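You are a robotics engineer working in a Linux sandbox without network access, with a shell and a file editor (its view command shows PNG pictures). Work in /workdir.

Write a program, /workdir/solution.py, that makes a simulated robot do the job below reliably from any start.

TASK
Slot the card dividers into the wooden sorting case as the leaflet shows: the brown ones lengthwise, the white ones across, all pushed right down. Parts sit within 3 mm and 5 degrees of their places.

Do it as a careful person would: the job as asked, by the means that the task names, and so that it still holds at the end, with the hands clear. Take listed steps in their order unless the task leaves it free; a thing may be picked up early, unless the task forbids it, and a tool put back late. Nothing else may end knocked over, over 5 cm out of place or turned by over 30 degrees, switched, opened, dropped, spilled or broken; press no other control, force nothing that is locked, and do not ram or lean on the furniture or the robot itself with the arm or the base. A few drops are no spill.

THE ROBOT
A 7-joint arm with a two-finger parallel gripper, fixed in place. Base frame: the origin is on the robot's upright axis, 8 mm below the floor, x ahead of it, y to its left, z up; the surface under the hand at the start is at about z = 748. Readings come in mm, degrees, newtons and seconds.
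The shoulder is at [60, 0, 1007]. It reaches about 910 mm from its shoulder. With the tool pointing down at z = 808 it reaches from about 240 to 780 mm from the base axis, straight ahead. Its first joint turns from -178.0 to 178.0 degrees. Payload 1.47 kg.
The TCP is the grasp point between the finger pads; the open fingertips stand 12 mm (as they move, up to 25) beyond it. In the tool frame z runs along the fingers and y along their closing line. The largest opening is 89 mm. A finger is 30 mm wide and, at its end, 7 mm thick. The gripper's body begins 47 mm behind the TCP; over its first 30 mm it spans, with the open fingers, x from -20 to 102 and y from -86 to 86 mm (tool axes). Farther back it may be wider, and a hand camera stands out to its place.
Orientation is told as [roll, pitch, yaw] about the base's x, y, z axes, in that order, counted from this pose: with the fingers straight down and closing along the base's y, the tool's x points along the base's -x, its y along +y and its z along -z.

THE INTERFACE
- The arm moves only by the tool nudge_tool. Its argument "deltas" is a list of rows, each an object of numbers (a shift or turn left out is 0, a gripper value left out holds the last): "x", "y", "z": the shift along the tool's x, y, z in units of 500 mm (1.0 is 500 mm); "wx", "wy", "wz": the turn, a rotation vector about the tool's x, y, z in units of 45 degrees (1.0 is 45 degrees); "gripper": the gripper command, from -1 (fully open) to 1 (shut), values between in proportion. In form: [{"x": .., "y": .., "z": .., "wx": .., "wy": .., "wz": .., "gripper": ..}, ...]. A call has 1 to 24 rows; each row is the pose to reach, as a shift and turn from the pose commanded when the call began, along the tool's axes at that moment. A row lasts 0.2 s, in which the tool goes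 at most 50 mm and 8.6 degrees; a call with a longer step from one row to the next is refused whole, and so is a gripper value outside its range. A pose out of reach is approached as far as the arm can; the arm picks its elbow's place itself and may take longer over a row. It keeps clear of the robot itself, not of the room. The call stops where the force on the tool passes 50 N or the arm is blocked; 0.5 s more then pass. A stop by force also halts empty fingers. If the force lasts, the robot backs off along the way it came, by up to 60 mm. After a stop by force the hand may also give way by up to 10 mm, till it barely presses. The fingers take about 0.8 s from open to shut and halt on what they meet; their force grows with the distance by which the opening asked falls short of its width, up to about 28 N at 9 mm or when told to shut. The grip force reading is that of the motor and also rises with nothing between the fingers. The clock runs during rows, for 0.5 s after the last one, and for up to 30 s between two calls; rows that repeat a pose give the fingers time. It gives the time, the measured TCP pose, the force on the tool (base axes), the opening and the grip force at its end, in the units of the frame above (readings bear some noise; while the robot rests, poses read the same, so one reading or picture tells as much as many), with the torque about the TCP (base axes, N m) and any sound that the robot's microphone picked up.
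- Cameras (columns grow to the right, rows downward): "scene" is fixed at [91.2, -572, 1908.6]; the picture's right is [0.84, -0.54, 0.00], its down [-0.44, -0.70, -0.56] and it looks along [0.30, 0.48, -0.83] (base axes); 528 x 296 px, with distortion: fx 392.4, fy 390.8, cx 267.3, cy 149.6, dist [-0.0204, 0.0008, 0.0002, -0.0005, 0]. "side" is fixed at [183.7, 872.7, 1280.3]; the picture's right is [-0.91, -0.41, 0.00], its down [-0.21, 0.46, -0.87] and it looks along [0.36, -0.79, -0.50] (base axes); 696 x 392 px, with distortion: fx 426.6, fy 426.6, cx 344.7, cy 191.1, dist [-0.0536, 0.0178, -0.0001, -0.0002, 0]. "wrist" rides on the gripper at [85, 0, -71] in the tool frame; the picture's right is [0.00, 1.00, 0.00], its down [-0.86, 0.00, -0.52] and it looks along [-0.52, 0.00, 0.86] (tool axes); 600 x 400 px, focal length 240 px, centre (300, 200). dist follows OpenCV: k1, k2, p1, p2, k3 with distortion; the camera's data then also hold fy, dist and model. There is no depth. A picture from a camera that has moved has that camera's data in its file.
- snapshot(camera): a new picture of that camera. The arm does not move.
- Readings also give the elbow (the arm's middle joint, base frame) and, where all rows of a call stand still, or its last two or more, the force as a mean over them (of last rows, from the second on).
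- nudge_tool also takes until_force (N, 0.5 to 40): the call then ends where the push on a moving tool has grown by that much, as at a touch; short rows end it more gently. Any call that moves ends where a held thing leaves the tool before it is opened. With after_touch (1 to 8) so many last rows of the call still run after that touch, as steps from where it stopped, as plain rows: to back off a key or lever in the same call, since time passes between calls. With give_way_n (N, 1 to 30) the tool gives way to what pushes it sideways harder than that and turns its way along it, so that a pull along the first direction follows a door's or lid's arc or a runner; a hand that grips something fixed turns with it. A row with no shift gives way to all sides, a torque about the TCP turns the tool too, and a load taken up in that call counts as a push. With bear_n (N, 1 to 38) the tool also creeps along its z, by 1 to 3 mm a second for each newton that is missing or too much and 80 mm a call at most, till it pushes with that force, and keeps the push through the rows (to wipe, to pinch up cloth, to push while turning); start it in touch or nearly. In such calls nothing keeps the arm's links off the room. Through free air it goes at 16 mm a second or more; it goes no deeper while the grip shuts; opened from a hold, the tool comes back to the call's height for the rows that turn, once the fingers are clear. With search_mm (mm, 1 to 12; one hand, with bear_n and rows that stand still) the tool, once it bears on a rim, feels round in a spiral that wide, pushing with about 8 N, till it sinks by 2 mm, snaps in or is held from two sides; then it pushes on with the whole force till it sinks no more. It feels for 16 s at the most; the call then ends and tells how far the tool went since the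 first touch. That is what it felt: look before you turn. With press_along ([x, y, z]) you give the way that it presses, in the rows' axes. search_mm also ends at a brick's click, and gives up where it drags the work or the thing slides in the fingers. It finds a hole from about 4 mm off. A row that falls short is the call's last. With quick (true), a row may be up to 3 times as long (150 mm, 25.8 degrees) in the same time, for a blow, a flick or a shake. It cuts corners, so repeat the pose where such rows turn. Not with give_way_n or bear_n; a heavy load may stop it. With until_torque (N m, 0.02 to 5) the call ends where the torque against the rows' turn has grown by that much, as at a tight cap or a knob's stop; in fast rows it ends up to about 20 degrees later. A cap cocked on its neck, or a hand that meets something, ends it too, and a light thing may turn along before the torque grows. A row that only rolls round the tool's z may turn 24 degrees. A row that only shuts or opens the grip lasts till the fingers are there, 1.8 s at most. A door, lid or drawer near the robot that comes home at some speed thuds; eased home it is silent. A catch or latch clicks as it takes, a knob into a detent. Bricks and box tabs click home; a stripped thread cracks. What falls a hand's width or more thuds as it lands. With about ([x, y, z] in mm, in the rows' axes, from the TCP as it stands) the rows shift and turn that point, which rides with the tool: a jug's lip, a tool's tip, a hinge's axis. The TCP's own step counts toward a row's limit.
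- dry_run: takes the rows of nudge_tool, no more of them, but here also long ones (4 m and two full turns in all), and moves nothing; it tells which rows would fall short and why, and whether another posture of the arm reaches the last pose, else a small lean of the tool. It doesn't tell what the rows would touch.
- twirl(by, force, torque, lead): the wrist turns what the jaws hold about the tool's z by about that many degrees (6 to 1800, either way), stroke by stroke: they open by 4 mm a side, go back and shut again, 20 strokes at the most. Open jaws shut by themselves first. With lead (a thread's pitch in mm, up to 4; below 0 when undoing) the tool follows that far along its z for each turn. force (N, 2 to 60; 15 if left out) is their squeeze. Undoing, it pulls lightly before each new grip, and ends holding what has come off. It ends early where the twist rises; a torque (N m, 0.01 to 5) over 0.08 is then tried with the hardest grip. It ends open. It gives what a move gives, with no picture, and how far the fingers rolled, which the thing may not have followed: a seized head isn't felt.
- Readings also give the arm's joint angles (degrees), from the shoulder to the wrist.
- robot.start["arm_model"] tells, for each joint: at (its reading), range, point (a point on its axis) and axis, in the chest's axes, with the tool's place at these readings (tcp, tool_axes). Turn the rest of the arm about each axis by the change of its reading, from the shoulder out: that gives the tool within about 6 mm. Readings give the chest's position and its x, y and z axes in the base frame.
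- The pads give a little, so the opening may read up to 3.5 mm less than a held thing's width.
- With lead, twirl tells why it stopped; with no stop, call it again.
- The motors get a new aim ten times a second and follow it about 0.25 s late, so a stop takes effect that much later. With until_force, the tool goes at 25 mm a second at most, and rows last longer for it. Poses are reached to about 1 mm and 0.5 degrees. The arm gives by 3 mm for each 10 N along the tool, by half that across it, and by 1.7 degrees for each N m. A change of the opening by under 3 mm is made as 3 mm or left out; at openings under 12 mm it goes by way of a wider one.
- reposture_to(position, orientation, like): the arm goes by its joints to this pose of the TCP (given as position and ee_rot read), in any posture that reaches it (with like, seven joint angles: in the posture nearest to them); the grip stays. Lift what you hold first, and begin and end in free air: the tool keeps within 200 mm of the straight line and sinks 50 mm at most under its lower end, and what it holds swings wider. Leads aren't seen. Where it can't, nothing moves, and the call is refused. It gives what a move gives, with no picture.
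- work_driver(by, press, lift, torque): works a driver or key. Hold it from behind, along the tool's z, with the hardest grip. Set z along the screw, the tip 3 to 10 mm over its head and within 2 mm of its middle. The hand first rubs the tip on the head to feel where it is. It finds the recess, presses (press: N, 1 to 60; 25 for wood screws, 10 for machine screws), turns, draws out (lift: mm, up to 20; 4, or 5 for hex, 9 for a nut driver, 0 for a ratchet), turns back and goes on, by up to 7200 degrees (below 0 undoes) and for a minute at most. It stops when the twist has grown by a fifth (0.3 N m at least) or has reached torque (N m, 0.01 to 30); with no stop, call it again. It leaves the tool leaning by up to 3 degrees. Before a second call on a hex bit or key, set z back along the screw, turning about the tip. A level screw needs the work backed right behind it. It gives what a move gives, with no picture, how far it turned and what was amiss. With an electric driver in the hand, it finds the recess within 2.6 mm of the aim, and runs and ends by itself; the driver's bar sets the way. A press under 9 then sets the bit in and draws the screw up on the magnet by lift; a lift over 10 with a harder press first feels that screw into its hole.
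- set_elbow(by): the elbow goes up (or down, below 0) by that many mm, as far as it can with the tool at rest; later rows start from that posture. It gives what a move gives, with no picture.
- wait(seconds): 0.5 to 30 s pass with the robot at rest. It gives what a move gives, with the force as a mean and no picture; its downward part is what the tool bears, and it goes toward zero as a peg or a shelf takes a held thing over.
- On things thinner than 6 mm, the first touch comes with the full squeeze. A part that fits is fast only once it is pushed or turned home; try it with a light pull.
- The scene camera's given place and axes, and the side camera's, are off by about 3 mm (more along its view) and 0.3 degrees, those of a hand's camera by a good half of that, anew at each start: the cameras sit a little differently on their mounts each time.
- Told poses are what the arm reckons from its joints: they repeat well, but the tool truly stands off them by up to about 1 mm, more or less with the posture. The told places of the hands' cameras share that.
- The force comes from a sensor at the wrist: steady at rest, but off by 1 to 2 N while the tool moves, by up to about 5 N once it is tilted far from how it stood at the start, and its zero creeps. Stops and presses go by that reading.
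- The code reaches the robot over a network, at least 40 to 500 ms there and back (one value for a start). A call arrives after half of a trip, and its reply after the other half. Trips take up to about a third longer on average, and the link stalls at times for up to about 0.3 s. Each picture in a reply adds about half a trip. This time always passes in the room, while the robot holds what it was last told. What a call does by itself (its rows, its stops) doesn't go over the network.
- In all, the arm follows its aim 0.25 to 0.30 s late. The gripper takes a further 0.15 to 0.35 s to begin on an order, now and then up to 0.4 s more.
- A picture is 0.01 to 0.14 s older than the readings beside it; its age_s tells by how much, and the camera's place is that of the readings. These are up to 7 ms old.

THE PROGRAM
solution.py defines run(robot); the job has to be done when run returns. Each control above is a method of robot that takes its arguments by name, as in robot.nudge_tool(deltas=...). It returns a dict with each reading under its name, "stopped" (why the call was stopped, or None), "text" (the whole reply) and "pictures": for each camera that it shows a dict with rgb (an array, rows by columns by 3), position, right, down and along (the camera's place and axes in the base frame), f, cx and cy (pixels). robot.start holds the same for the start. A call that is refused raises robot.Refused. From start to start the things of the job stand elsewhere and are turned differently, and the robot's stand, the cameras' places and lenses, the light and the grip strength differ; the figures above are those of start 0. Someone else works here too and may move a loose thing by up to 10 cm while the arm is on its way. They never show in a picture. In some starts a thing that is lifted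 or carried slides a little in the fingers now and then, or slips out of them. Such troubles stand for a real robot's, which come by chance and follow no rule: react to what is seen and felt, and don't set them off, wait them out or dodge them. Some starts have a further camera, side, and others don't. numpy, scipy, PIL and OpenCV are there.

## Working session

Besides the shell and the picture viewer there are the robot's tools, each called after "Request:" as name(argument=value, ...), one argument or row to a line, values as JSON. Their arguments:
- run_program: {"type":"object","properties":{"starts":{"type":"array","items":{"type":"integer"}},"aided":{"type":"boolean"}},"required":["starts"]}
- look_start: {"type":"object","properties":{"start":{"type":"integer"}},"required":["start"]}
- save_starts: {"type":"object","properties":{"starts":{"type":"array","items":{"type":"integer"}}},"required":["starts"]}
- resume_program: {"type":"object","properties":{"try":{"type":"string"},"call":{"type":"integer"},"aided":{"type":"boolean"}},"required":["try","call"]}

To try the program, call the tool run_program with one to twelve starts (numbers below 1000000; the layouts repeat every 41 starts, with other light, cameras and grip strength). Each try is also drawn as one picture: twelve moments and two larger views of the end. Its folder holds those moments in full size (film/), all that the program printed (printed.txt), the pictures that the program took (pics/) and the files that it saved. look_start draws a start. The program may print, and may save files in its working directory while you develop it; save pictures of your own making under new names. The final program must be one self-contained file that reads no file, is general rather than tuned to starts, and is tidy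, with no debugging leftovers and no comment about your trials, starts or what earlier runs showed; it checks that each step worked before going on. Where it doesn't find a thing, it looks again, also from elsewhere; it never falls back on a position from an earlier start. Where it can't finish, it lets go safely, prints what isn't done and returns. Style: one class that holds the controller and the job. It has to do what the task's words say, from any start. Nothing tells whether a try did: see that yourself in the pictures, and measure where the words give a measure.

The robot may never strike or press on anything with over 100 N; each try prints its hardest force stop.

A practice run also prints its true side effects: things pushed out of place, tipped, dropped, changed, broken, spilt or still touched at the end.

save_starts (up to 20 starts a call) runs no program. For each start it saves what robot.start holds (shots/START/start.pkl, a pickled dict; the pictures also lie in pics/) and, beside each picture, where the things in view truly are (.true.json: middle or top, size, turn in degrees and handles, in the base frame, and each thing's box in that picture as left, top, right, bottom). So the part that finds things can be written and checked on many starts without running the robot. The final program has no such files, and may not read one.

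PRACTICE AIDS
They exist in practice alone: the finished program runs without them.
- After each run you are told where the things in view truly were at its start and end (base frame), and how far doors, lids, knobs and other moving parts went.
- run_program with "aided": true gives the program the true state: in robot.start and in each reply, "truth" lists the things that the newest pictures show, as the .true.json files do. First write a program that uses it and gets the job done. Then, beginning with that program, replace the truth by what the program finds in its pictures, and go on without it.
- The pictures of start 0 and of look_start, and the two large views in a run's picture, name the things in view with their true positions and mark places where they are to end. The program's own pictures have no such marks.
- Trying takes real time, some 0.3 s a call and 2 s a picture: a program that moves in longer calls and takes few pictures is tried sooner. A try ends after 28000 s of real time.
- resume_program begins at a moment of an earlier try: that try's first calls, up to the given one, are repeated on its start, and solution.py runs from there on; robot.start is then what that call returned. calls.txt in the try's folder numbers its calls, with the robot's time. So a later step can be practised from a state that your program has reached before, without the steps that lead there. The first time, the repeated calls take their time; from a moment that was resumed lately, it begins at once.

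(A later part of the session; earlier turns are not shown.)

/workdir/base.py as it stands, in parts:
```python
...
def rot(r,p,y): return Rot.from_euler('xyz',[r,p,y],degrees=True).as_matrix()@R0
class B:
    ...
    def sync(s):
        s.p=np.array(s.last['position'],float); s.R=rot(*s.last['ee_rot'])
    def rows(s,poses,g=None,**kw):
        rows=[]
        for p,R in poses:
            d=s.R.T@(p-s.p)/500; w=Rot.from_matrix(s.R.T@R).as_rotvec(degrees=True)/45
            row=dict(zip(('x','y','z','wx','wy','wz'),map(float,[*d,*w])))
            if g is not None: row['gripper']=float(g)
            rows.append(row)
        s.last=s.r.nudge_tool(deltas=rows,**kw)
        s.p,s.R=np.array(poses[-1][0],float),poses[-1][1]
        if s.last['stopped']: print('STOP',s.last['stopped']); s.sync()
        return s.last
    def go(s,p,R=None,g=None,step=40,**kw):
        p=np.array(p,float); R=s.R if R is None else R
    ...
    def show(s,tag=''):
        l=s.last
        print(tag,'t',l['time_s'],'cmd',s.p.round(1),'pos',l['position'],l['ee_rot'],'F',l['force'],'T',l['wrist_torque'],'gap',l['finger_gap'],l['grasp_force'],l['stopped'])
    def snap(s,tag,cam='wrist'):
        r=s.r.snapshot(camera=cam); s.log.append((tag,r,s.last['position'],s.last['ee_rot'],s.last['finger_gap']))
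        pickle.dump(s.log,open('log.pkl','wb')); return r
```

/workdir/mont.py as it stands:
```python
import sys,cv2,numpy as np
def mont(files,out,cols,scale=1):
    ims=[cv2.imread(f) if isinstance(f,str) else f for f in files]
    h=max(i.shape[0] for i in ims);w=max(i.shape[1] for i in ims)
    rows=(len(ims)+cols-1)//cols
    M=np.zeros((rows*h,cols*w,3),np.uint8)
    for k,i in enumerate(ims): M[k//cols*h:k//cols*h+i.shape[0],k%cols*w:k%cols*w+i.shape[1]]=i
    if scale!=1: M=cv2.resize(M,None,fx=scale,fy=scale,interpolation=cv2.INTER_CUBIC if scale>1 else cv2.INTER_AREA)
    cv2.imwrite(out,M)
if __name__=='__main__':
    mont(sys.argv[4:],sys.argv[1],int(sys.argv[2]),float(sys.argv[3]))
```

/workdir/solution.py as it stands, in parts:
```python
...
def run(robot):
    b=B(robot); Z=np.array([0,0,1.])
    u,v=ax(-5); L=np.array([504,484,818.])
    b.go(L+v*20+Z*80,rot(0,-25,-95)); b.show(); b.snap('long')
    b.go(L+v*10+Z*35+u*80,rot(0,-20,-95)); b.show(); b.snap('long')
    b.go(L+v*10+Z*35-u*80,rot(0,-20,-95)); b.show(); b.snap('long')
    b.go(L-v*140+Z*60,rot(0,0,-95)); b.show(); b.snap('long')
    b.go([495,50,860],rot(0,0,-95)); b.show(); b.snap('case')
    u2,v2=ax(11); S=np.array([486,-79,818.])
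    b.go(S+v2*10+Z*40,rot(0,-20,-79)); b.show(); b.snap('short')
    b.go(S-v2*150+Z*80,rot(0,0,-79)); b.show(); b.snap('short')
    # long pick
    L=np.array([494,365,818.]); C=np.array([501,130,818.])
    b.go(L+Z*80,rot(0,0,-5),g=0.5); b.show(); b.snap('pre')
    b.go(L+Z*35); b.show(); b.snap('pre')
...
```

Request:
run_program(
  starts=[0],
  aided=true,
)

```text
start 0: the program ran to its end; ended at 79 s after 81 calls; force stops 0; side effects: none; picture: runs/004_start0/film.png
truly, at the start (base frame, mm): wooden sorting case middle [501.0, 130.0, 773.0], turned -5.0 degrees; long divider middle [504.0, 484.0, 787.0], turned -5.0 degrees; long divider middle [500.0, 445.0, 787.0], turned -5.0 degrees; long divider middle [497.0, 405.0, 787.0], turned -5.0 degrees; long divider middle [494.0, 365.0, 787.0], turned -5.0 degrees; short divider middle [486.0, -79.0, 787.0], turned 11.0 degrees; short divider middle [494.0, -116.0, 787.0], turned 11.0 degrees; short divider middle [501.0, -153.0, 787.0], turned 11.0 degrees; short divider middle [509.0, -190.0, 787.0], turned 11.0 degrees; short divider middle [516.0, -228.0, 787.0], turned 11.0 degrees; short divider middle [524.0, -265.0, 787.0], turned 11.0 degrees; long divider rack middle [499.0, 425.0, 762.0], turned -95.0 degrees; divider leaflet middle [805.0, 93.0, 881.0], turned -90.0 degrees
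truly, at the end (base frame, mm): wooden sorting case middle [501.0, 130.0, 773.0], turned -5.0 degrees; long divider middle [504.0, 484.0, 787.0], turned -5.0 degrees; long divider middle [500.0, 445.0, 787.0], turned -5.0 degrees; long divider middle [497.0, 405.0, 787.0], turned -5.0 degrees; long divider middle [494.0, 365.0, 787.0], turned -5.0 degrees; short divider middle [486.0, -79.0, 787.0], turned 11.0 degrees; short divider middle [494.0, -116.0, 787.0], turned 11.0 degrees; short divider middle [501.0, -153.0, 787.0], turned 11.0 degrees; short divider middle [509.0, -190.0, 787.0], turned 11.0 degrees; short divider middle [516.0, -228.0, 787.0], turned 11.0 degrees; short divider middle [524.0, -265.0, 787.0], turned 11.0 degrees; short divider rack middle [505.0, -172.0, 762.0], turned -79.0 degrees; divider leaflet middle [805.0, 93.0, 881.0], turned -90.0 degrees; long divider rack middle [499.0, 425.0, 762.0], turned -95.0 degrees
 [0.0, 0.03, 0.0] gap 0.0 22.7 None
58 t 62.7 cmd [401.4 138.7 876. ] pos [427.8, 78.9, 954.3] [-3.3, -0.8, -77.8] F [0.1, -0.2, 0.3] T [0.04, 0.01, 0.0] gap 0.0 22.3 None
54 t 63.6 cmd [401.4 138.7 872. ] pos [426.3, 78.8, 950.5] [-3.3, -0.8, -77.8] F [0.5, -0.1, 0.2] T [0.01, 0.06, -0.01] gap 0.0 22.3 None
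50 t 64.4 cmd [401.4 138.7 868. ] pos [427.0, 78.6, 946.2] [-3.3, -0.8, -77.8] F [0.3, -0.3, 0.1] T [0.05, 0.04, -0.01] gap 0.0 22.3 None
46 t 65.2 cmd [401.4 138.7 864. ] pos [426.9, 78.0, 942.1] [-3.3, -0.8, -77.8] F [0.2, -0.2, 0.0] T [0.03, 0.03, -0.01] gap 0.0 22.6 None
42 t 66.0 cmd [401.4 138.7 860. ] pos [426.6, 78.1, 938.7] [-3.3, -0.8, -77.8] F [0.4, -0.2, 0.0] T [0.04, 0.05, -0.01] gap 0.0 22.9 None
38 t 66.9 cmd [401.4 138.7 856. ] pos [426.1, 78.4, 934.4] [-3.3, -0.8, -77.8] F [0.1, 0.0, 0.0] T [0.0, 0.02, 0.0] gap 0.0 23.0 None
34 t 67.7 cmd [401.4 138.7 852. ] pos [426.2, 78.6, 930.0] [-3.3, -0.8, -77.8] F [0.2, -0.3, 0.0] T [0.04, 0.03, -0.01] gap 0.0 23.2 None
30 t 68.5 cmd [401.4 138.7 848. ] pos [425.8, 77.8, 926.4] [-3.3, -0.8, -77.8] F [0.2, 0.0, 0.1] T [0.0, 0.02, -0.01] gap 0.0 22.2 None
26 t 69.4 cmd [401.4 138.7 844. ] pos [425.8, 77.5, 922.1] [-3.3, -0.8, -77.8] F [0.3, -0.1, 0.2] T [0.01, 0.04, -0.01] gap 0.0 22.9 None
22 t 70.2 cmd [401.4 138.7 840. ] pos [425.0, 77.8, 918.6] [-3.3, -0.8, -77.8] F [0.2, -0.1, 0.3] T [0.01, 0.03, -0.01] gap 0.0 23.2 None
18 t 71.0 cmd [401.4 138.7 836. ] pos [425.1, 77.8, 914.6] [-3.3, -0.8, -77.8] F [0.0, -0.2, -0.1] T [0.02, 0.01, -0.01] gap 0.0 22.7 None
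14 t 71.8 cmd [401.4 138.7 832. ] pos [425.1, 77.6, 910.6] [-3.3, -0.8, -77.8] F [0.3, -0.1, 0.0] T [0.01, 0.04, 0.0] gap 0.0 22.7 None
10 t 72.6 cmd [401.4 138.7 828. ] pos [425.1, 77.8, 906.5] [-3.3, -0.8, -77.8] F [0.2, -0.2, 0.1] T [0.03, 0.03, 0.0] gap 0.0 22.7 None
6 t 73.5 cmd [401.4 138.7 824. ] pos [424.6, 77.7, 902.7] [-3.3, -0.8, -77.8] F [0.6, 0.1, 0.3] T [0.0, 0.08, 0.0] gap 0.0 23.0 None
2 t 74.3 cmd [401.4 138.7 820. ] pos [424.3, 76.8, 898.1] [-3.3, -0.8, -77.8] F [0.2, -0.1, 0.3] T [0.01, 0.03, 0.0] gap 0.0 22.4 None
-2 t 75.1 cmd [401.4 138.7 816. ] pos [424.1, 77.6, 894.1] [-3.3, -0.8, -77.8] F [0.4, -0.1, 0.1] T [0.01, 0.06, -0.01] gap 0.0 22.9 None
-6 t 75.9 cmd [401.4 138.7 812. ] pos [423.5, 76.9, 890.4] [-3.3, -0.8, -77.8] F [0.3, -0.1, -0.1] T [0.02, 0.05, -0.01] gap 0.0 22.5 None
 t 77.5 cmd [401.4 138.7 812. ] pos [424.2, 77.7, 890.4] [-3.3, -0.8, -77.8] F [0.4, -0.2, 0.1] T [0.03, 0.05, -0.01] gap 18.0 0.1 None
```

```bash
cd /workdir; head -40 runs/004_start0/printed.txt | cut -c1-150
```

```text
 t 2.8 cmd [505.7 503.9 898. ] pos [494.2, 465.3, 920.8] [-3.3, -20.9, -76.8] F [-0.1, 0.3, 0.1] T [-0.06, -0.01, 0.01] gap 88.8 0.0 None
 t 3.8 cmd [584.6 487.  853. ] pos [497.0, 464.6, 918.1] [-3.4, -20.9, -76.7] F [0.2, 0.6, -0.2] T [-0.1, 0.02, -0.02] gap 88.8 0.1 None
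 t 6.3 cmd [425.2 500.9 853. ] pos [342.2, 431.0, 926.1] [-3.4, -21.0, -76.6] F [0.4, 0.6, 0.0] T [-0.09, 0.06, -0.03] gap 88.8 0.1 None
 t 8.8 cmd [491.8 344.5 878. ] pos [451.9, 302.8, 949.1] [-3.2, -1.1, -78.0] F [0.2, 0.0, -0.1] T [0.0, 0.02, -0.01] gap 88.8 0.1 None
 t 11.3 cmd [495.  50. 860.] pos [540.9, 21.7, 934.4] [-3.2, -0.9, -77.9] F [0.3, -0.2, 0.0] T [0.02, 0.04, 0.0] gap 88.8 0.0 None
 t 13.7 cmd [484.1 -69.2 858. ] pos [567.2, -95.5, 933.9] [-3.4, -19.8, -60.6] F [0.1, 0.3, -0.1] T [-0.05, 0.02, -0.01] gap 88.8 0.0 None
 t 15.4 cmd [ 514.6 -226.2  898. ] pos [644.0, -235.3, 972.9] [-3.2, 0.2, -61.6] F [0.1, 0.1, -0.1] T [0.0, 0.02, 0.0] gap 88.8 0.1 None
 t 20.0 cmd [494. 365. 898.] pos [450.1, 321.3, 968.8] [-0.5, 3.2, 12.2] F [0.3, 0.0, 0.0] T [-0.01, 0.04, 0.0] gap 22.4 0.1 None
 t 21.9 cmd [494. 365. 853.] pos [447.5, 322.1, 924.1] [-0.6, 3.2, 12.2] F [0.4, 0.0, 0.1] T [0.0, 0.06, 0.0] gap 22.4 0.1 None
 t 23.5 cmd [494. 365. 818.] pos [445.5, 321.2, 888.9] [-0.6, 3.3, 12.2] F [0.4, 0.3, 0.1] T [-0.05, 0.07, 0.0] gap 22.4 0.0 None
shut t 24.7 cmd [494. 365. 818.] pos [445.4, 321.2, 888.9] [-0.6, 3.3, 12.2] F [0.2, 0.1, 0.2] T [-0.02, 0.02, 0.0] gap 0.0 20.5 None
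 t 26.2 cmd [494. 365. 848.] pos [446.9, 321.7, 918.8] [-0.6, 3.2, 12.3] F [0.1, 0.1, -0.2] T [-0.02, 0.03, 0.0] gap 0.0 20.8 None
 t 27.3 cmd [494. 365. 908.] pos [449.9, 322.8, 978.7] [-0.6, 3.3, 12.2] F [0.3, 0.3, -0.1] T [-0.04, 0.04, 0.0] gap 0.0 20.9 None
 t 30.0 cmd [506.2 189.8 873. ] pos [512.1, 158.1, 945.3] [-0.7, 3.2, 12.1] F [0.3, -0.1, 0.1] T [0.01, 0.02, -0.01] gap 0.0 20.7 None
48 t 31.0 cmd [506.2 189.8 866. ] pos [511.1, 157.9, 938.3] [-0.7, 3.2, 12.2] F [0.5, 0.0, 0.3] T [-0.01, 0.08, 0.0] gap 0.0 20.7 None
44 t 31.8 cmd [506.2 189.8 862. ] pos [511.4, 157.9, 934.3] [-0.7, 3.1, 12.2] F [0.4, 0.0, 0.0] T [-0.01, 0.05, 0.0] gap 0.0 20.8 None
40 t 32.6 cmd [506.2 189.8 858. ] pos [511.4, 158.2, 930.0] [-0.7, 3.2, 12.2] F [0.3, -0.2, 0.1] T [0.01, 0.04, -0.01] gap 0.0 20.2 None
36 t 33.5 cmd [506.2 189.8 854. ] pos [511.7, 158.1, 925.7] [-0.7, 3.2, 12.2] F [0.4, -0.2, 0.2] T [0.03, 0.05, 0.0] gap 0.0 20.3 None
32 t 34.3 cmd [506.2 189.8 850. ] pos [510.2, 157.7, 922.3] [-0.7, 3.2, 12.2] F [0.1, 0.0, 0.3] T [0.0, 0.01, -0.01] gap 0.0 21.1 None
28 t 35.1 cmd [506.2 189.8 846. ] pos [510.3, 157.9, 917.8] [-0.7, 3.2, 12.2] F [0.3, -0.1, 0.4] T [0.01, 0.04, -0.01] gap 0.0 20.7 None
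24 t 36.0 cmd [506.2 189.8 842. ] pos [510.9, 158.1, 913.7] [-0.7, 3.2, 12.2] F [0.5, -0.1, 0.0] T [0.01, 0.06, -0.01] gap 0.0 20.9 None
20 t 36.8 cmd [506.2 189.8 838. ] pos [510.1, 157.1, 909.6] [-0.7, 3.2, 12.2] F [0.2, 0.0, 0.1] T [0.0, 0.03, -0.01] gap 0.0 20.8 None
16 t 37.6 cmd [506.2 189.8 834. ] pos [510.0, 157.2, 906.5] [-0.7, 3.2, 12.2] F [0.2, -0.1, 0.0] T [0.01, 0.04, 0.0] gap 0.0 20.5 None
12 t 38.4 cmd [506.2 189.8 830. ] pos [509.8, 157.0, 902.0] [-0.7, 3.2, 12.2] F [0.1, 0.0, 0.1] T [0.0, 0.01, 0.0] gap 0.0 20.4 None
8 t 39.2 cmd [506.2 189.8 826. ] pos [509.3, 157.0, 897.9] [-0.7, 3.2, 12.1] F [0.4, 0.1, 0.2] T [-0.01, 0.04, 0.0] gap 0.0 20.6 None
4 t 40.0 cmd [506.2 189.8 822. ] pos [509.6, 157.4, 893.7] [-0.7, 3.2, 12.2] F [0.4, 0.1, 0.1] T [-0.02, 0.05, 0.0] gap 0.0 20.9 None
0 t 40.9 cmd [506.2 189.8 818. ] pos [509.5, 157.3, 889.7] [-0.7, 3.2, 12.2] F [0.3, -0.1, 0.2] T [0.01, 0.05, 0.0] gap 0.0 20.6 None
-4 t 41.7 cmd [506.2 189.8 814. ] pos [508.8, 156.1, 886.5] [-0.7, 3.2, 12.1] F [0.1, 0.1, 0.3] T [-0.01, 0.01, 0.0] gap 0.0 20.7 None
-8 t 42.5 cmd [506.2 189.8 810. ] pos [508.5, 157.0, 881.7] [-0.7, 3.2, 12.2] F [0.2, 0.2, 0.1] T [-0.02, 0.02, 0.0] gap 0.0 20.2 None
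 t 44.1 cmd [506.2 189.8 810. ] pos [508.6, 156.9, 881.7] [-0.7, 3.2, 12.2] F [0.2, 0.1, 0.1] T [-0.01, 0.02, -0.01] gap 18.0 0.1 None
 t 50.9 cmd [486. -79. 898.] pos [573.1, -104.1, 973.3] [-0.1, -3.3, -152.0] F [0.4, -0.2, 0.2] T [0.03, 0.06, -0.01] gap 22.0 0.3 None
 t 53.5 cmd [486. -79. 818.] pos [569.4, -105.4, 893.4] [-0.1, -3.3, -151.9] F [0.3, -0.1, 0.2] T [0.0, 0.05, -0.01] gap 22.0 0.2 None
shut t 54.7 cmd [486. -79. 818.] pos [569.4, -105.4, 893.5] [-0.1, -3.3, -151.9] F [0.2, -0.2, 0.3] T [0.03, 0.02, -0.01] gap 0.0 23.3 None
 t 56.2 cmd [486. -79. 848.] pos [571.1, -105.1, 923.7] [-0.1, -3.3, -151.9] F [0.1, -0.2, 0.1] T [0.02, 0.0, -0.01] gap 0.0 22.3 None
 t 57.3 cmd [486. -79. 908.] pos [574.0, -103.4, 983.2] [-0.1, -3.3, -151.9] F [0.3, 0.0, -0.2] T [0.0, 0.04, -0.01] gap 0.0 23.0 None
 t 60.8 cmd [401.4 138.7 888. ] pos [427.3, 78.9, 965.3] [-3.4, -0.8, -77.8] F [0.2, -0.1, -0.1] T [0.02, 0.01, 0.0] gap 0.0 23.3 None
62 t 61.9 cmd [401.4 138.7 880. ] pos [427.6, 78.9, 958.4] [-3.3, -0.8, -77.8] F [0.2, 0.0, 0.2] T [0.0, 0.03, 0.0] gap 0.0 22.7 None
58 t 62.7 cmd [401.4 138.7 876. ] pos [427.8, 78.9, 954.3] [-3.3, -0.8, -77.8] F [0.1, -0.2, 0.3] T [0.04, 0.01, 0.0] gap 0.0 22.3 None
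54 t 63.6 cmd [401.4 138.7 872. ] pos [426.3, 78.8, 950.5] [-3.3, -0.8, -77.8] F [0.5, -0.1, 0.2] T [0.01, 0.06, -0.01] gap 0.0 22.3 None
50 t 64.4 cmd [401.4 138.7 868. ] pos [427.0, 78.6, 946.2] [-3.3, -0.8, -77.8] F [0.3, -0.3, 0.1] T [0.05, 0.04, -0.01] gap 0.0 22.3 None
```

```bash
cd /workdir; python3 - <<'E'
s=open('base.py').read()
s=s.replace("""        return s.last
    def go""","""        elif np.linalg.norm(s.p-s.last['position'])>6 or Rot.from_matrix(s.R.T@rot(*s.last['ee_rot'])).magnitude()>0.03: print('SHORT',s.last['text']); s.sync()
        return s.last
    def go""")
old=open('base.py').read()
open('base.py','w').write(s)
t=open('solution.py').read().replace(old,s)
a=t.index("    b.go(L+v*20+Z*80"); e=t.index("    b.go(L-v*140+Z*60")
t=t[:a]+"""    b.go(L-v*20+Z*80,rot(0,0,-95)); b.show(); b.snap('long')
    b.go(L+v*0+Z*20,rot(0,0,-95)); b.show(); b.snap('long')
    b.go(L+v*20+Z*22-u*80,rot(0,-10,-95)); b.show(); b.snap('long')
    b.go(L+v*20+Z*40+u*200,rot(0,0,-95)); b.show()
"""+t[e:]
open('solution.py','w').write(t)
E
```

```text
(no output)
```

Request:
run_program(
  starts=[0],
  aided=true,
)

```text
start 0: the program ran to its end; ended at 81 s after 82 calls; force stops 0; side effects: none; picture: runs/005_start0/film.png
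truly, at the start (base frame, mm): wooden sorting case middle [501.0, 130.0, 773.0], turned -5.0 degrees; long divider middle [504.0, 484.0, 787.0], turned -5.0 degrees; long divider middle [500.0, 445.0, 787.0], turned -5.0 degrees; long divider middle [497.0, 405.0, 787.0], turned -5.0 degrees; long divider middle [494.0, 365.0, 787.0], turned -5.0 degrees; short divider middle [486.0, -79.0, 787.0], turned 11.0 degrees; short divider middle [494.0, -116.0, 787.0], turned 11.0 degrees; short divider middle [501.0, -153.0, 787.0], turned 11.0 degrees; short divider middle [509.0, -190.0, 787.0], turned 11.0 degrees; short divider middle [516.0, -228.0, 787.0], turned 11.0 degrees; short divider middle [524.0, -265.0, 787.0], turned 11.0 degrees; long divider rack middle [499.0, 425.0, 762.0], turned -95.0 degrees; divider leaflet middle [805.0, 93.0, 881.0], turned -90.0 degrees
truly, at the end (base frame, mm): wooden sorting case middle [502.0, 130.0, 773.0], turned -5.0 degrees; long divider middle [504.0, 485.0, 787.0], turned -5.0 degrees; long divider middle [500.0, 445.0, 787.0], turned -5.0 degrees; long divider middle [497.0, 405.0, 787.0], turned -5.0 degrees; long divider middle [506.0, 191.0, 785.0], turned -5.0 degrees; short divider middle [402.0, 140.0, 785.0], turned 85.0 degrees; short divider middle [494.0, -116.0, 787.0], turned 11.0 degrees; short divider middle [501.0, -153.0, 787.0], turned 11.0 degrees; short divider middle [509.0, -190.0, 787.0], turned 11.0 degrees; short divider middle [516.0, -227.0, 787.0], turned 11.0 degrees; short divider middle [524.0, -265.0, 787.0], turned 11.0 degrees; long divider rack middle [499.0, 425.0, 762.0], turned -95.0 degrees; short divider rack middle [505.0, -171.0, 762.0], turned -79.0 degrees; divider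 leaflet middle [805.0, 93.0, 881.0], turned -90.0 degrees
.01, 0.0, -0.01] gap 2.8 24.7 None
58 t 64.8 cmd [401.4 138.7 876. ] pos [401.0, 139.1, 874.5] [0.3, 0.1, -95.0] F [0.0, -0.3, 0.0] T [0.04, -0.01, -0.01] gap 2.8 24.5 None
54 t 65.6 cmd [401.4 138.7 872. ] pos [400.9, 138.5, 870.8] [0.3, 0.1, -95.0] F [0.4, -0.1, -0.3] T [0.02, 0.06, -0.01] gap 2.8 24.8 None
50 t 66.5 cmd [401.4 138.7 868. ] pos [400.4, 138.2, 866.5] [0.3, 0.1, -95.0] F [0.2, -0.2, 0.0] T [0.02, 0.02, 0.0] gap 2.8 25.1 None
46 t 67.3 cmd [401.4 138.7 864. ] pos [400.8, 139.0, 863.0] [0.3, 0.1, -95.0] F [0.1, -0.1, -0.1] T [0.02, 0.01, 0.0] gap 2.8 24.9 None
42 t 68.1 cmd [401.4 138.7 860. ] pos [400.7, 138.9, 858.9] [0.3, 0.1, -95.0] F [-0.1, -0.2, -0.1] T [0.02, -0.01, -0.01] gap 2.8 24.5 None
38 t 68.9 cmd [401.4 138.7 856. ] pos [401.2, 139.2, 854.4] [0.3, 0.1, -95.0] F [0.2, -0.1, -0.2] T [0.01, 0.03, 0.0] gap 2.8 24.8 None
34 t 69.8 cmd [401.4 138.7 852. ] pos [401.1, 139.2, 850.9] [0.3, 0.1, -95.0] F [0.1, -0.1, -0.2] T [0.02, 0.01, 0.0] gap 2.8 24.2 None
30 t 70.6 cmd [401.4 138.7 848. ] pos [401.4, 139.2, 846.6] [0.3, 0.1, -95.0] F [0.5, -0.2, -0.3] T [0.02, 0.06, -0.01] gap 2.8 25.2 None
26 t 71.4 cmd [401.4 138.7 844. ] pos [401.6, 139.2, 843.4] [0.3, 0.1, -95.0] F [0.3, -0.5, -0.1] T [0.03, 0.02, -0.01] gap 2.8 24.9 None
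22 t 72.2 cmd [401.4 138.7 840. ] pos [401.1, 139.1, 839.3] [0.3, 0.1, -95.0] F [0.1, -0.2, -0.1] T [0.02, 0.01, -0.01] gap 2.8 25.2 None
18 t 73.0 cmd [401.4 138.7 836. ] pos [401.2, 139.2, 834.6] [0.3, 0.1, -95.0] F [0.1, -0.1, -0.1] T [0.02, 0.02, 0.0] gap 2.8 25.0 None
14 t 73.9 cmd [401.4 138.7 832. ] pos [401.0, 139.0, 830.9] [0.3, 0.1, -95.0] F [-0.1, 0.1, -0.3] T [-0.03, -0.02, -0.01] gap 2.8 25.1 None
10 t 74.7 cmd [401.4 138.7 828. ] pos [401.2, 138.8, 827.2] [0.3, 0.1, -95.0] F [0.1, -0.2, -0.1] T [0.03, 0.02, -0.01] gap 2.8 25.2 None
6 t 75.5 cmd [401.4 138.7 824. ] pos [401.1, 139.0, 823.0] [0.3, 0.1, -95.0] F [0.3, -0.1, 0.0] T [0.01, 0.05, -0.01] gap 2.8 24.7 None
2 t 76.3 cmd [401.4 138.7 820. ] pos [401.2, 138.9, 819.1] [0.3, 0.1, -95.0] F [0.1, -0.1, -0.3] T [0.02, 0.01, -0.01] gap 2.8 24.8 None
-2 t 77.1 cmd [401.4 138.7 816. ] pos [401.2, 139.1, 814.8] [0.3, 0.1, -95.0] F [0.1, -0.2, -0.2] T [0.03, 0.01, 0.0] gap 2.8 24.9 None
-6 t 78.0 cmd [401.4 138.7 812. ] pos [402.2, 139.1, 814.4] [0.4, 0.1, -95.0] F [0.0, -1.1, 4.2] T [0.37, 0.03, 0.02] gap 2.8 24.8 None
 t 79.7 cmd [401.4 138.7 812. ] pos [402.0, 139.0, 814.4] [0.3, 0.1, -95.0] F [0.2, -0.1, 0.1] T [0.02, 0.03, 0.0] gap 18.0 0.1 None
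```

```bash
cd /workdir; head -52 runs/005_start0/printed.txt | cut -c1-150; python3 -c "
import pickle,cv2,numpy as np
from mont import mont
L=pickle.load(open('runs/005_start0/log.pkl','rb'))
print([(i,l[0]) for i,l in enumerate(L)])
I=[l[1]['pictures']['wrist']['rgb'][...,::-1] for l in L]
mont(I[0:9],'m1.png',3)
mont(I[9:],'m2.png',3)
"
```

```text
 t 3.0 cmd [502.3 464.1 898. ] pos [502.0, 464.1, 897.9] [-0.2, 0.0, -95.2] F [0.3, -0.1, 0.2] T [0.01, 0.04, -0.01] gap 88.8 0.0 None
 t 4.2 cmd [504. 484. 838.] pos [504.1, 484.8, 838.3] [-0.1, 0.0, -94.9] F [0.0, 0.1, 0.3] T [-0.02, 0.0, -0.01] gap 88.8 0.1 None
 t 6.3 cmd [426.  510.9 840. ] pos [425.8, 510.8, 840.2] [0.0, -10.0, -95.2] F [0.3, 0.2, 0.1] T [-0.03, 0.04, -0.01] gap 88.8 0.1 None
SHORT time_s: 8.7
position: [549.3, 499.6, 848.4]
ee_rot: [0.1, -5.6, -95.2]
force: [0.3, 0.1, 0.1]
wrist_torque: [-0.02, 0.04, -0.01]
finger_gap: 88.8
grasp_force: 0.1
joint angles: [47.4, 71.3, -2.7, 23.5, -1.0, 89.6, -38.3]
elbow: [260.8, 215.0, 1051.2]
out of reach, approached as far as the arm can: row 4 (row 4: the arm is stretched; short by 16.0 mm and 1.0 degrees)
joints allow a turn about the tool's z of: [220.0, -140.0]
chest position: [0.0, 0.1, 1007.0]
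chest axes: [[1.0, 0.0, 0.0], [0.0, 1.0, 0.0], [0.0, 0.0, 1.0]]
 t 8.7 cmd [549.3 499.6 848.4] pos [549.3, 499.6, 848.4] [0.1, -5.6, -95.2] F [0.3, 0.1, 0.1] T [-0.02, 0.04, -0.01] gap 88.8 0.1 None
 t 11.3 cmd [491.8 344.5 878. ] pos [492.3, 345.1, 876.5] [-0.1, -0.1, -94.8] F [0.2, -0.2, 0.2] T [0.02, 0.04, -0.01] gap 88.8 0.2 None
 t 13.7 cmd [495.  50. 860.] pos [496.0, 50.1, 857.9] [-0.2, 0.0, -94.8] F [0.1, -0.1, -0.2] T [0.01, 0.02, -0.01] gap 88.8 0.0 None
 t 15.2 cmd [484.1 -69.2 858. ] pos [485.7, -69.0, 856.6] [0.1, -19.9, -78.8] F [0.2, 0.5, -0.1] T [-0.1, 0.03, -0.03] gap 88.8 0.1 None
 t 17.1 cmd [ 514.6 -226.2  898. ] pos [516.9, -225.7, 896.2] [0.2, -0.1, -78.7] F [0.0, -0.3, 0.0] T [0.03, 0.0, 0.0] gap 88.8 0.0 None
 t 21.7 cmd [494. 365. 898.] pos [494.3, 364.1, 897.2] [-0.1, 0.2, -4.6] F [0.4, 0.0, 0.1] T [-0.01, 0.06, -0.01] gap 22.4 0.1 None
 t 23.6 cmd [494. 365. 853.] pos [494.1, 365.5, 852.2] [-0.1, 0.2, -4.6] F [0.1, -0.1, -0.1] T [0.01, 0.01, 0.0] gap 22.4 0.0 None
 t 25.2 cmd [494. 365. 818.] pos [494.3, 364.4, 817.1] [-0.1, 0.2, -4.6] F [0.1, 0.1, 0.0] T [-0.01, 0.02, 0.0] gap 22.4 0.0 None
shut t 26.6 cmd [494. 365. 818.] pos [494.0, 365.6, 817.0] [-0.1, 0.2, -4.7] F [0.2, -0.3, 0.1] T [-0.01, 0.04, -0.04] gap 2.8 25.1 None
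 t 28.2 cmd [494. 365. 848.] pos [494.2, 365.4, 847.7] [-0.1, 0.2, -4.6] F [0.0, -0.1, -0.2] T [0.0, 0.0, 0.0] gap 3.2 25.2 None
 t 29.2 cmd [494. 365. 908.] pos [494.3, 364.9, 907.0] [-0.2, 0.3, -4.7] F [0.3, 0.1, -0.4] T [-0.01, 0.05, -0.01] gap 3.2 24.8 None
 t 31.8 cmd [506.2 189.8 873. ] pos [507.0, 190.1, 872.3] [-0.1, 0.0, -4.7] F [0.3, -0.3, -0.2] T [0.04, 0.05, 0.0] gap 3.2 24.5 None
48 t 32.8 cmd [506.2 189.8 866. ] pos [507.1, 190.2, 865.1] [-0.1, 0.1, -4.7] F [0.1, -0.1, -0.2] T [0.01, 0.02, 0.0] gap 3.2 24.4 None
44 t 33.6 cmd [506.2 189.8 862. ] pos [507.1, 190.2, 861.4] [-0.1, 0.1, -4.7] F [0.1, 0.2, -0.3] T [-0.03, 0.02, 0.0] gap 3.2 24.9 None
40 t 34.5 cmd [506.2 189.8 858. ] pos [507.4, 190.4, 857.0] [-0.1, 0.0, -4.7] F [0.1, -0.2, -0.1] T [0.02, 0.01, 0.0] gap 3.2 24.9 None
36 t 35.3 cmd [506.2 189.8 854. ] pos [507.4, 190.1, 853.0] [-0.1, 0.1, -4.7] F [0.3, 0.1, 0.1] T [-0.02, 0.05, 0.0] gap 2.8 24.8 None
32 t 36.1 cmd [506.2 189.8 850. ] pos [507.3, 190.2, 849.7] [-0.1, 0.1, -4.8] F [0.1, -0.4, 0.1] T [-0.02, 0.06, -0.06] gap 2.8 25.0 None
28 t 36.9 cmd [506.2 189.8 846. ] pos [507.5, 189.8, 844.9] [-0.1, 0.0, -4.8] F [0.2, -0.3, -0.1] T [-0.02, 0.02, -0.04] gap 2.8 24.7 None
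24 t 37.8 cmd [506.2 189.8 842. ] pos [507.4, 189.7, 841.6] [-0.1, 0.0, -4.8] F [0.3, -0.1, 0.1] T [-0.01, 0.03, -0.02] gap 2.8 24.8 None
20 t 38.6 cmd [506.2 189.8 838. ] pos [507.3, 189.9, 837.6] [-0.1, 0.1, -4.8] F [0.0, -0.4, 0.0] T [0.0, 0.01, -0.05] gap 2.8 25.1 None
16 t 39.4 cmd [506.2 189.8 834. ] pos [507.1, 189.8, 833.2] [-0.1, 0.1, -4.7] F [0.1, -0.1, -0.1] T [0.01, 0.01, 0.0] gap 2.8 24.6 None
12 t 40.2 cmd [506.2 189.8 830. ] pos [507.3, 189.6, 828.9] [-0.1, 0.1, -4.7] F [0.3, -0.2, -0.1] T [0.0, 0.04, -0.02] gap 2.8 24.9 None
8 t 41.1 cmd [506.2 189.8 826. ] pos [507.7, 189.7, 825.8] [-0.1, 0.0, -4.8] F [0.0, -0.3, 0.0] T [-0.03, -0.02, -0.05] gap 2.8 24.4 None
4 t 41.9 cmd [506.2 189.8 822. ] pos [507.6, 189.6, 820.9] [-0.1, 0.0, -4.7] F [0.2, -0.2, -0.2] T [0.02, 0.02, -0.02] gap 2.8 24.7 None
0 t 42.7 cmd [506.2 189.8 818. ] pos [506.9, 190.0, 817.6] [-0.1, 0.1, -4.9] F [0.3, -0.6, -0.2] T [0.01, 0.03, -0.07] gap 2.8 25.1 None
-4 t 43.5 cmd [506.2 189.8 814. ] pos [507.4, 189.9, 815.2] [-0.1, 0.3, -4.8] F [-0.8, -0.8, 4.8] T [0.03, 0.45, -0.01] gap 2.8 24.6 None
STOP stopped in row 1: the force on the tool changed by as much as was asked; the commanded pose now lies on the row's line, as far along as the tool 
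-8 t 44.6 cmd [507.3 189.9 815.3] pos [507.3, 189.9, 815.3] [-0.1, 0.3, -4.8] F [-0.2, -0.6, 0.1] T [0.03, 0.0, -0.05] gap 2.8 24.9 stopped in row 1: 
time_s: 44.6
position: [507.3, 189.9, 815.3]
ee_rot: [-0.1, 0.3, -4.8]
force: [-0.2, -0.6, 0.1]
wrist_torque: [0.03, 0.0, -0.05]
finger_gap: 2.8
grasp_force: 24.9
joint angles: [26.5, 16.0, -3.6, 123.9, 1.7, 40.5, -153.4]
[(0, 'long'), (1, 'long'), (2, 'long'), (3, 'long'), (4, 'case'), (5, 'short'), (6, 'short'), (7, 'pre'), (8, 'pre'), (9, 'shut'), (10, 'held'), (11, 'over'), (12, 'in'), (13, 'after'), (14, 'pre'), (15, 'shut'), (16, 'held'), (17, 'over'), (18, 'in'), (19, 'after')]
```

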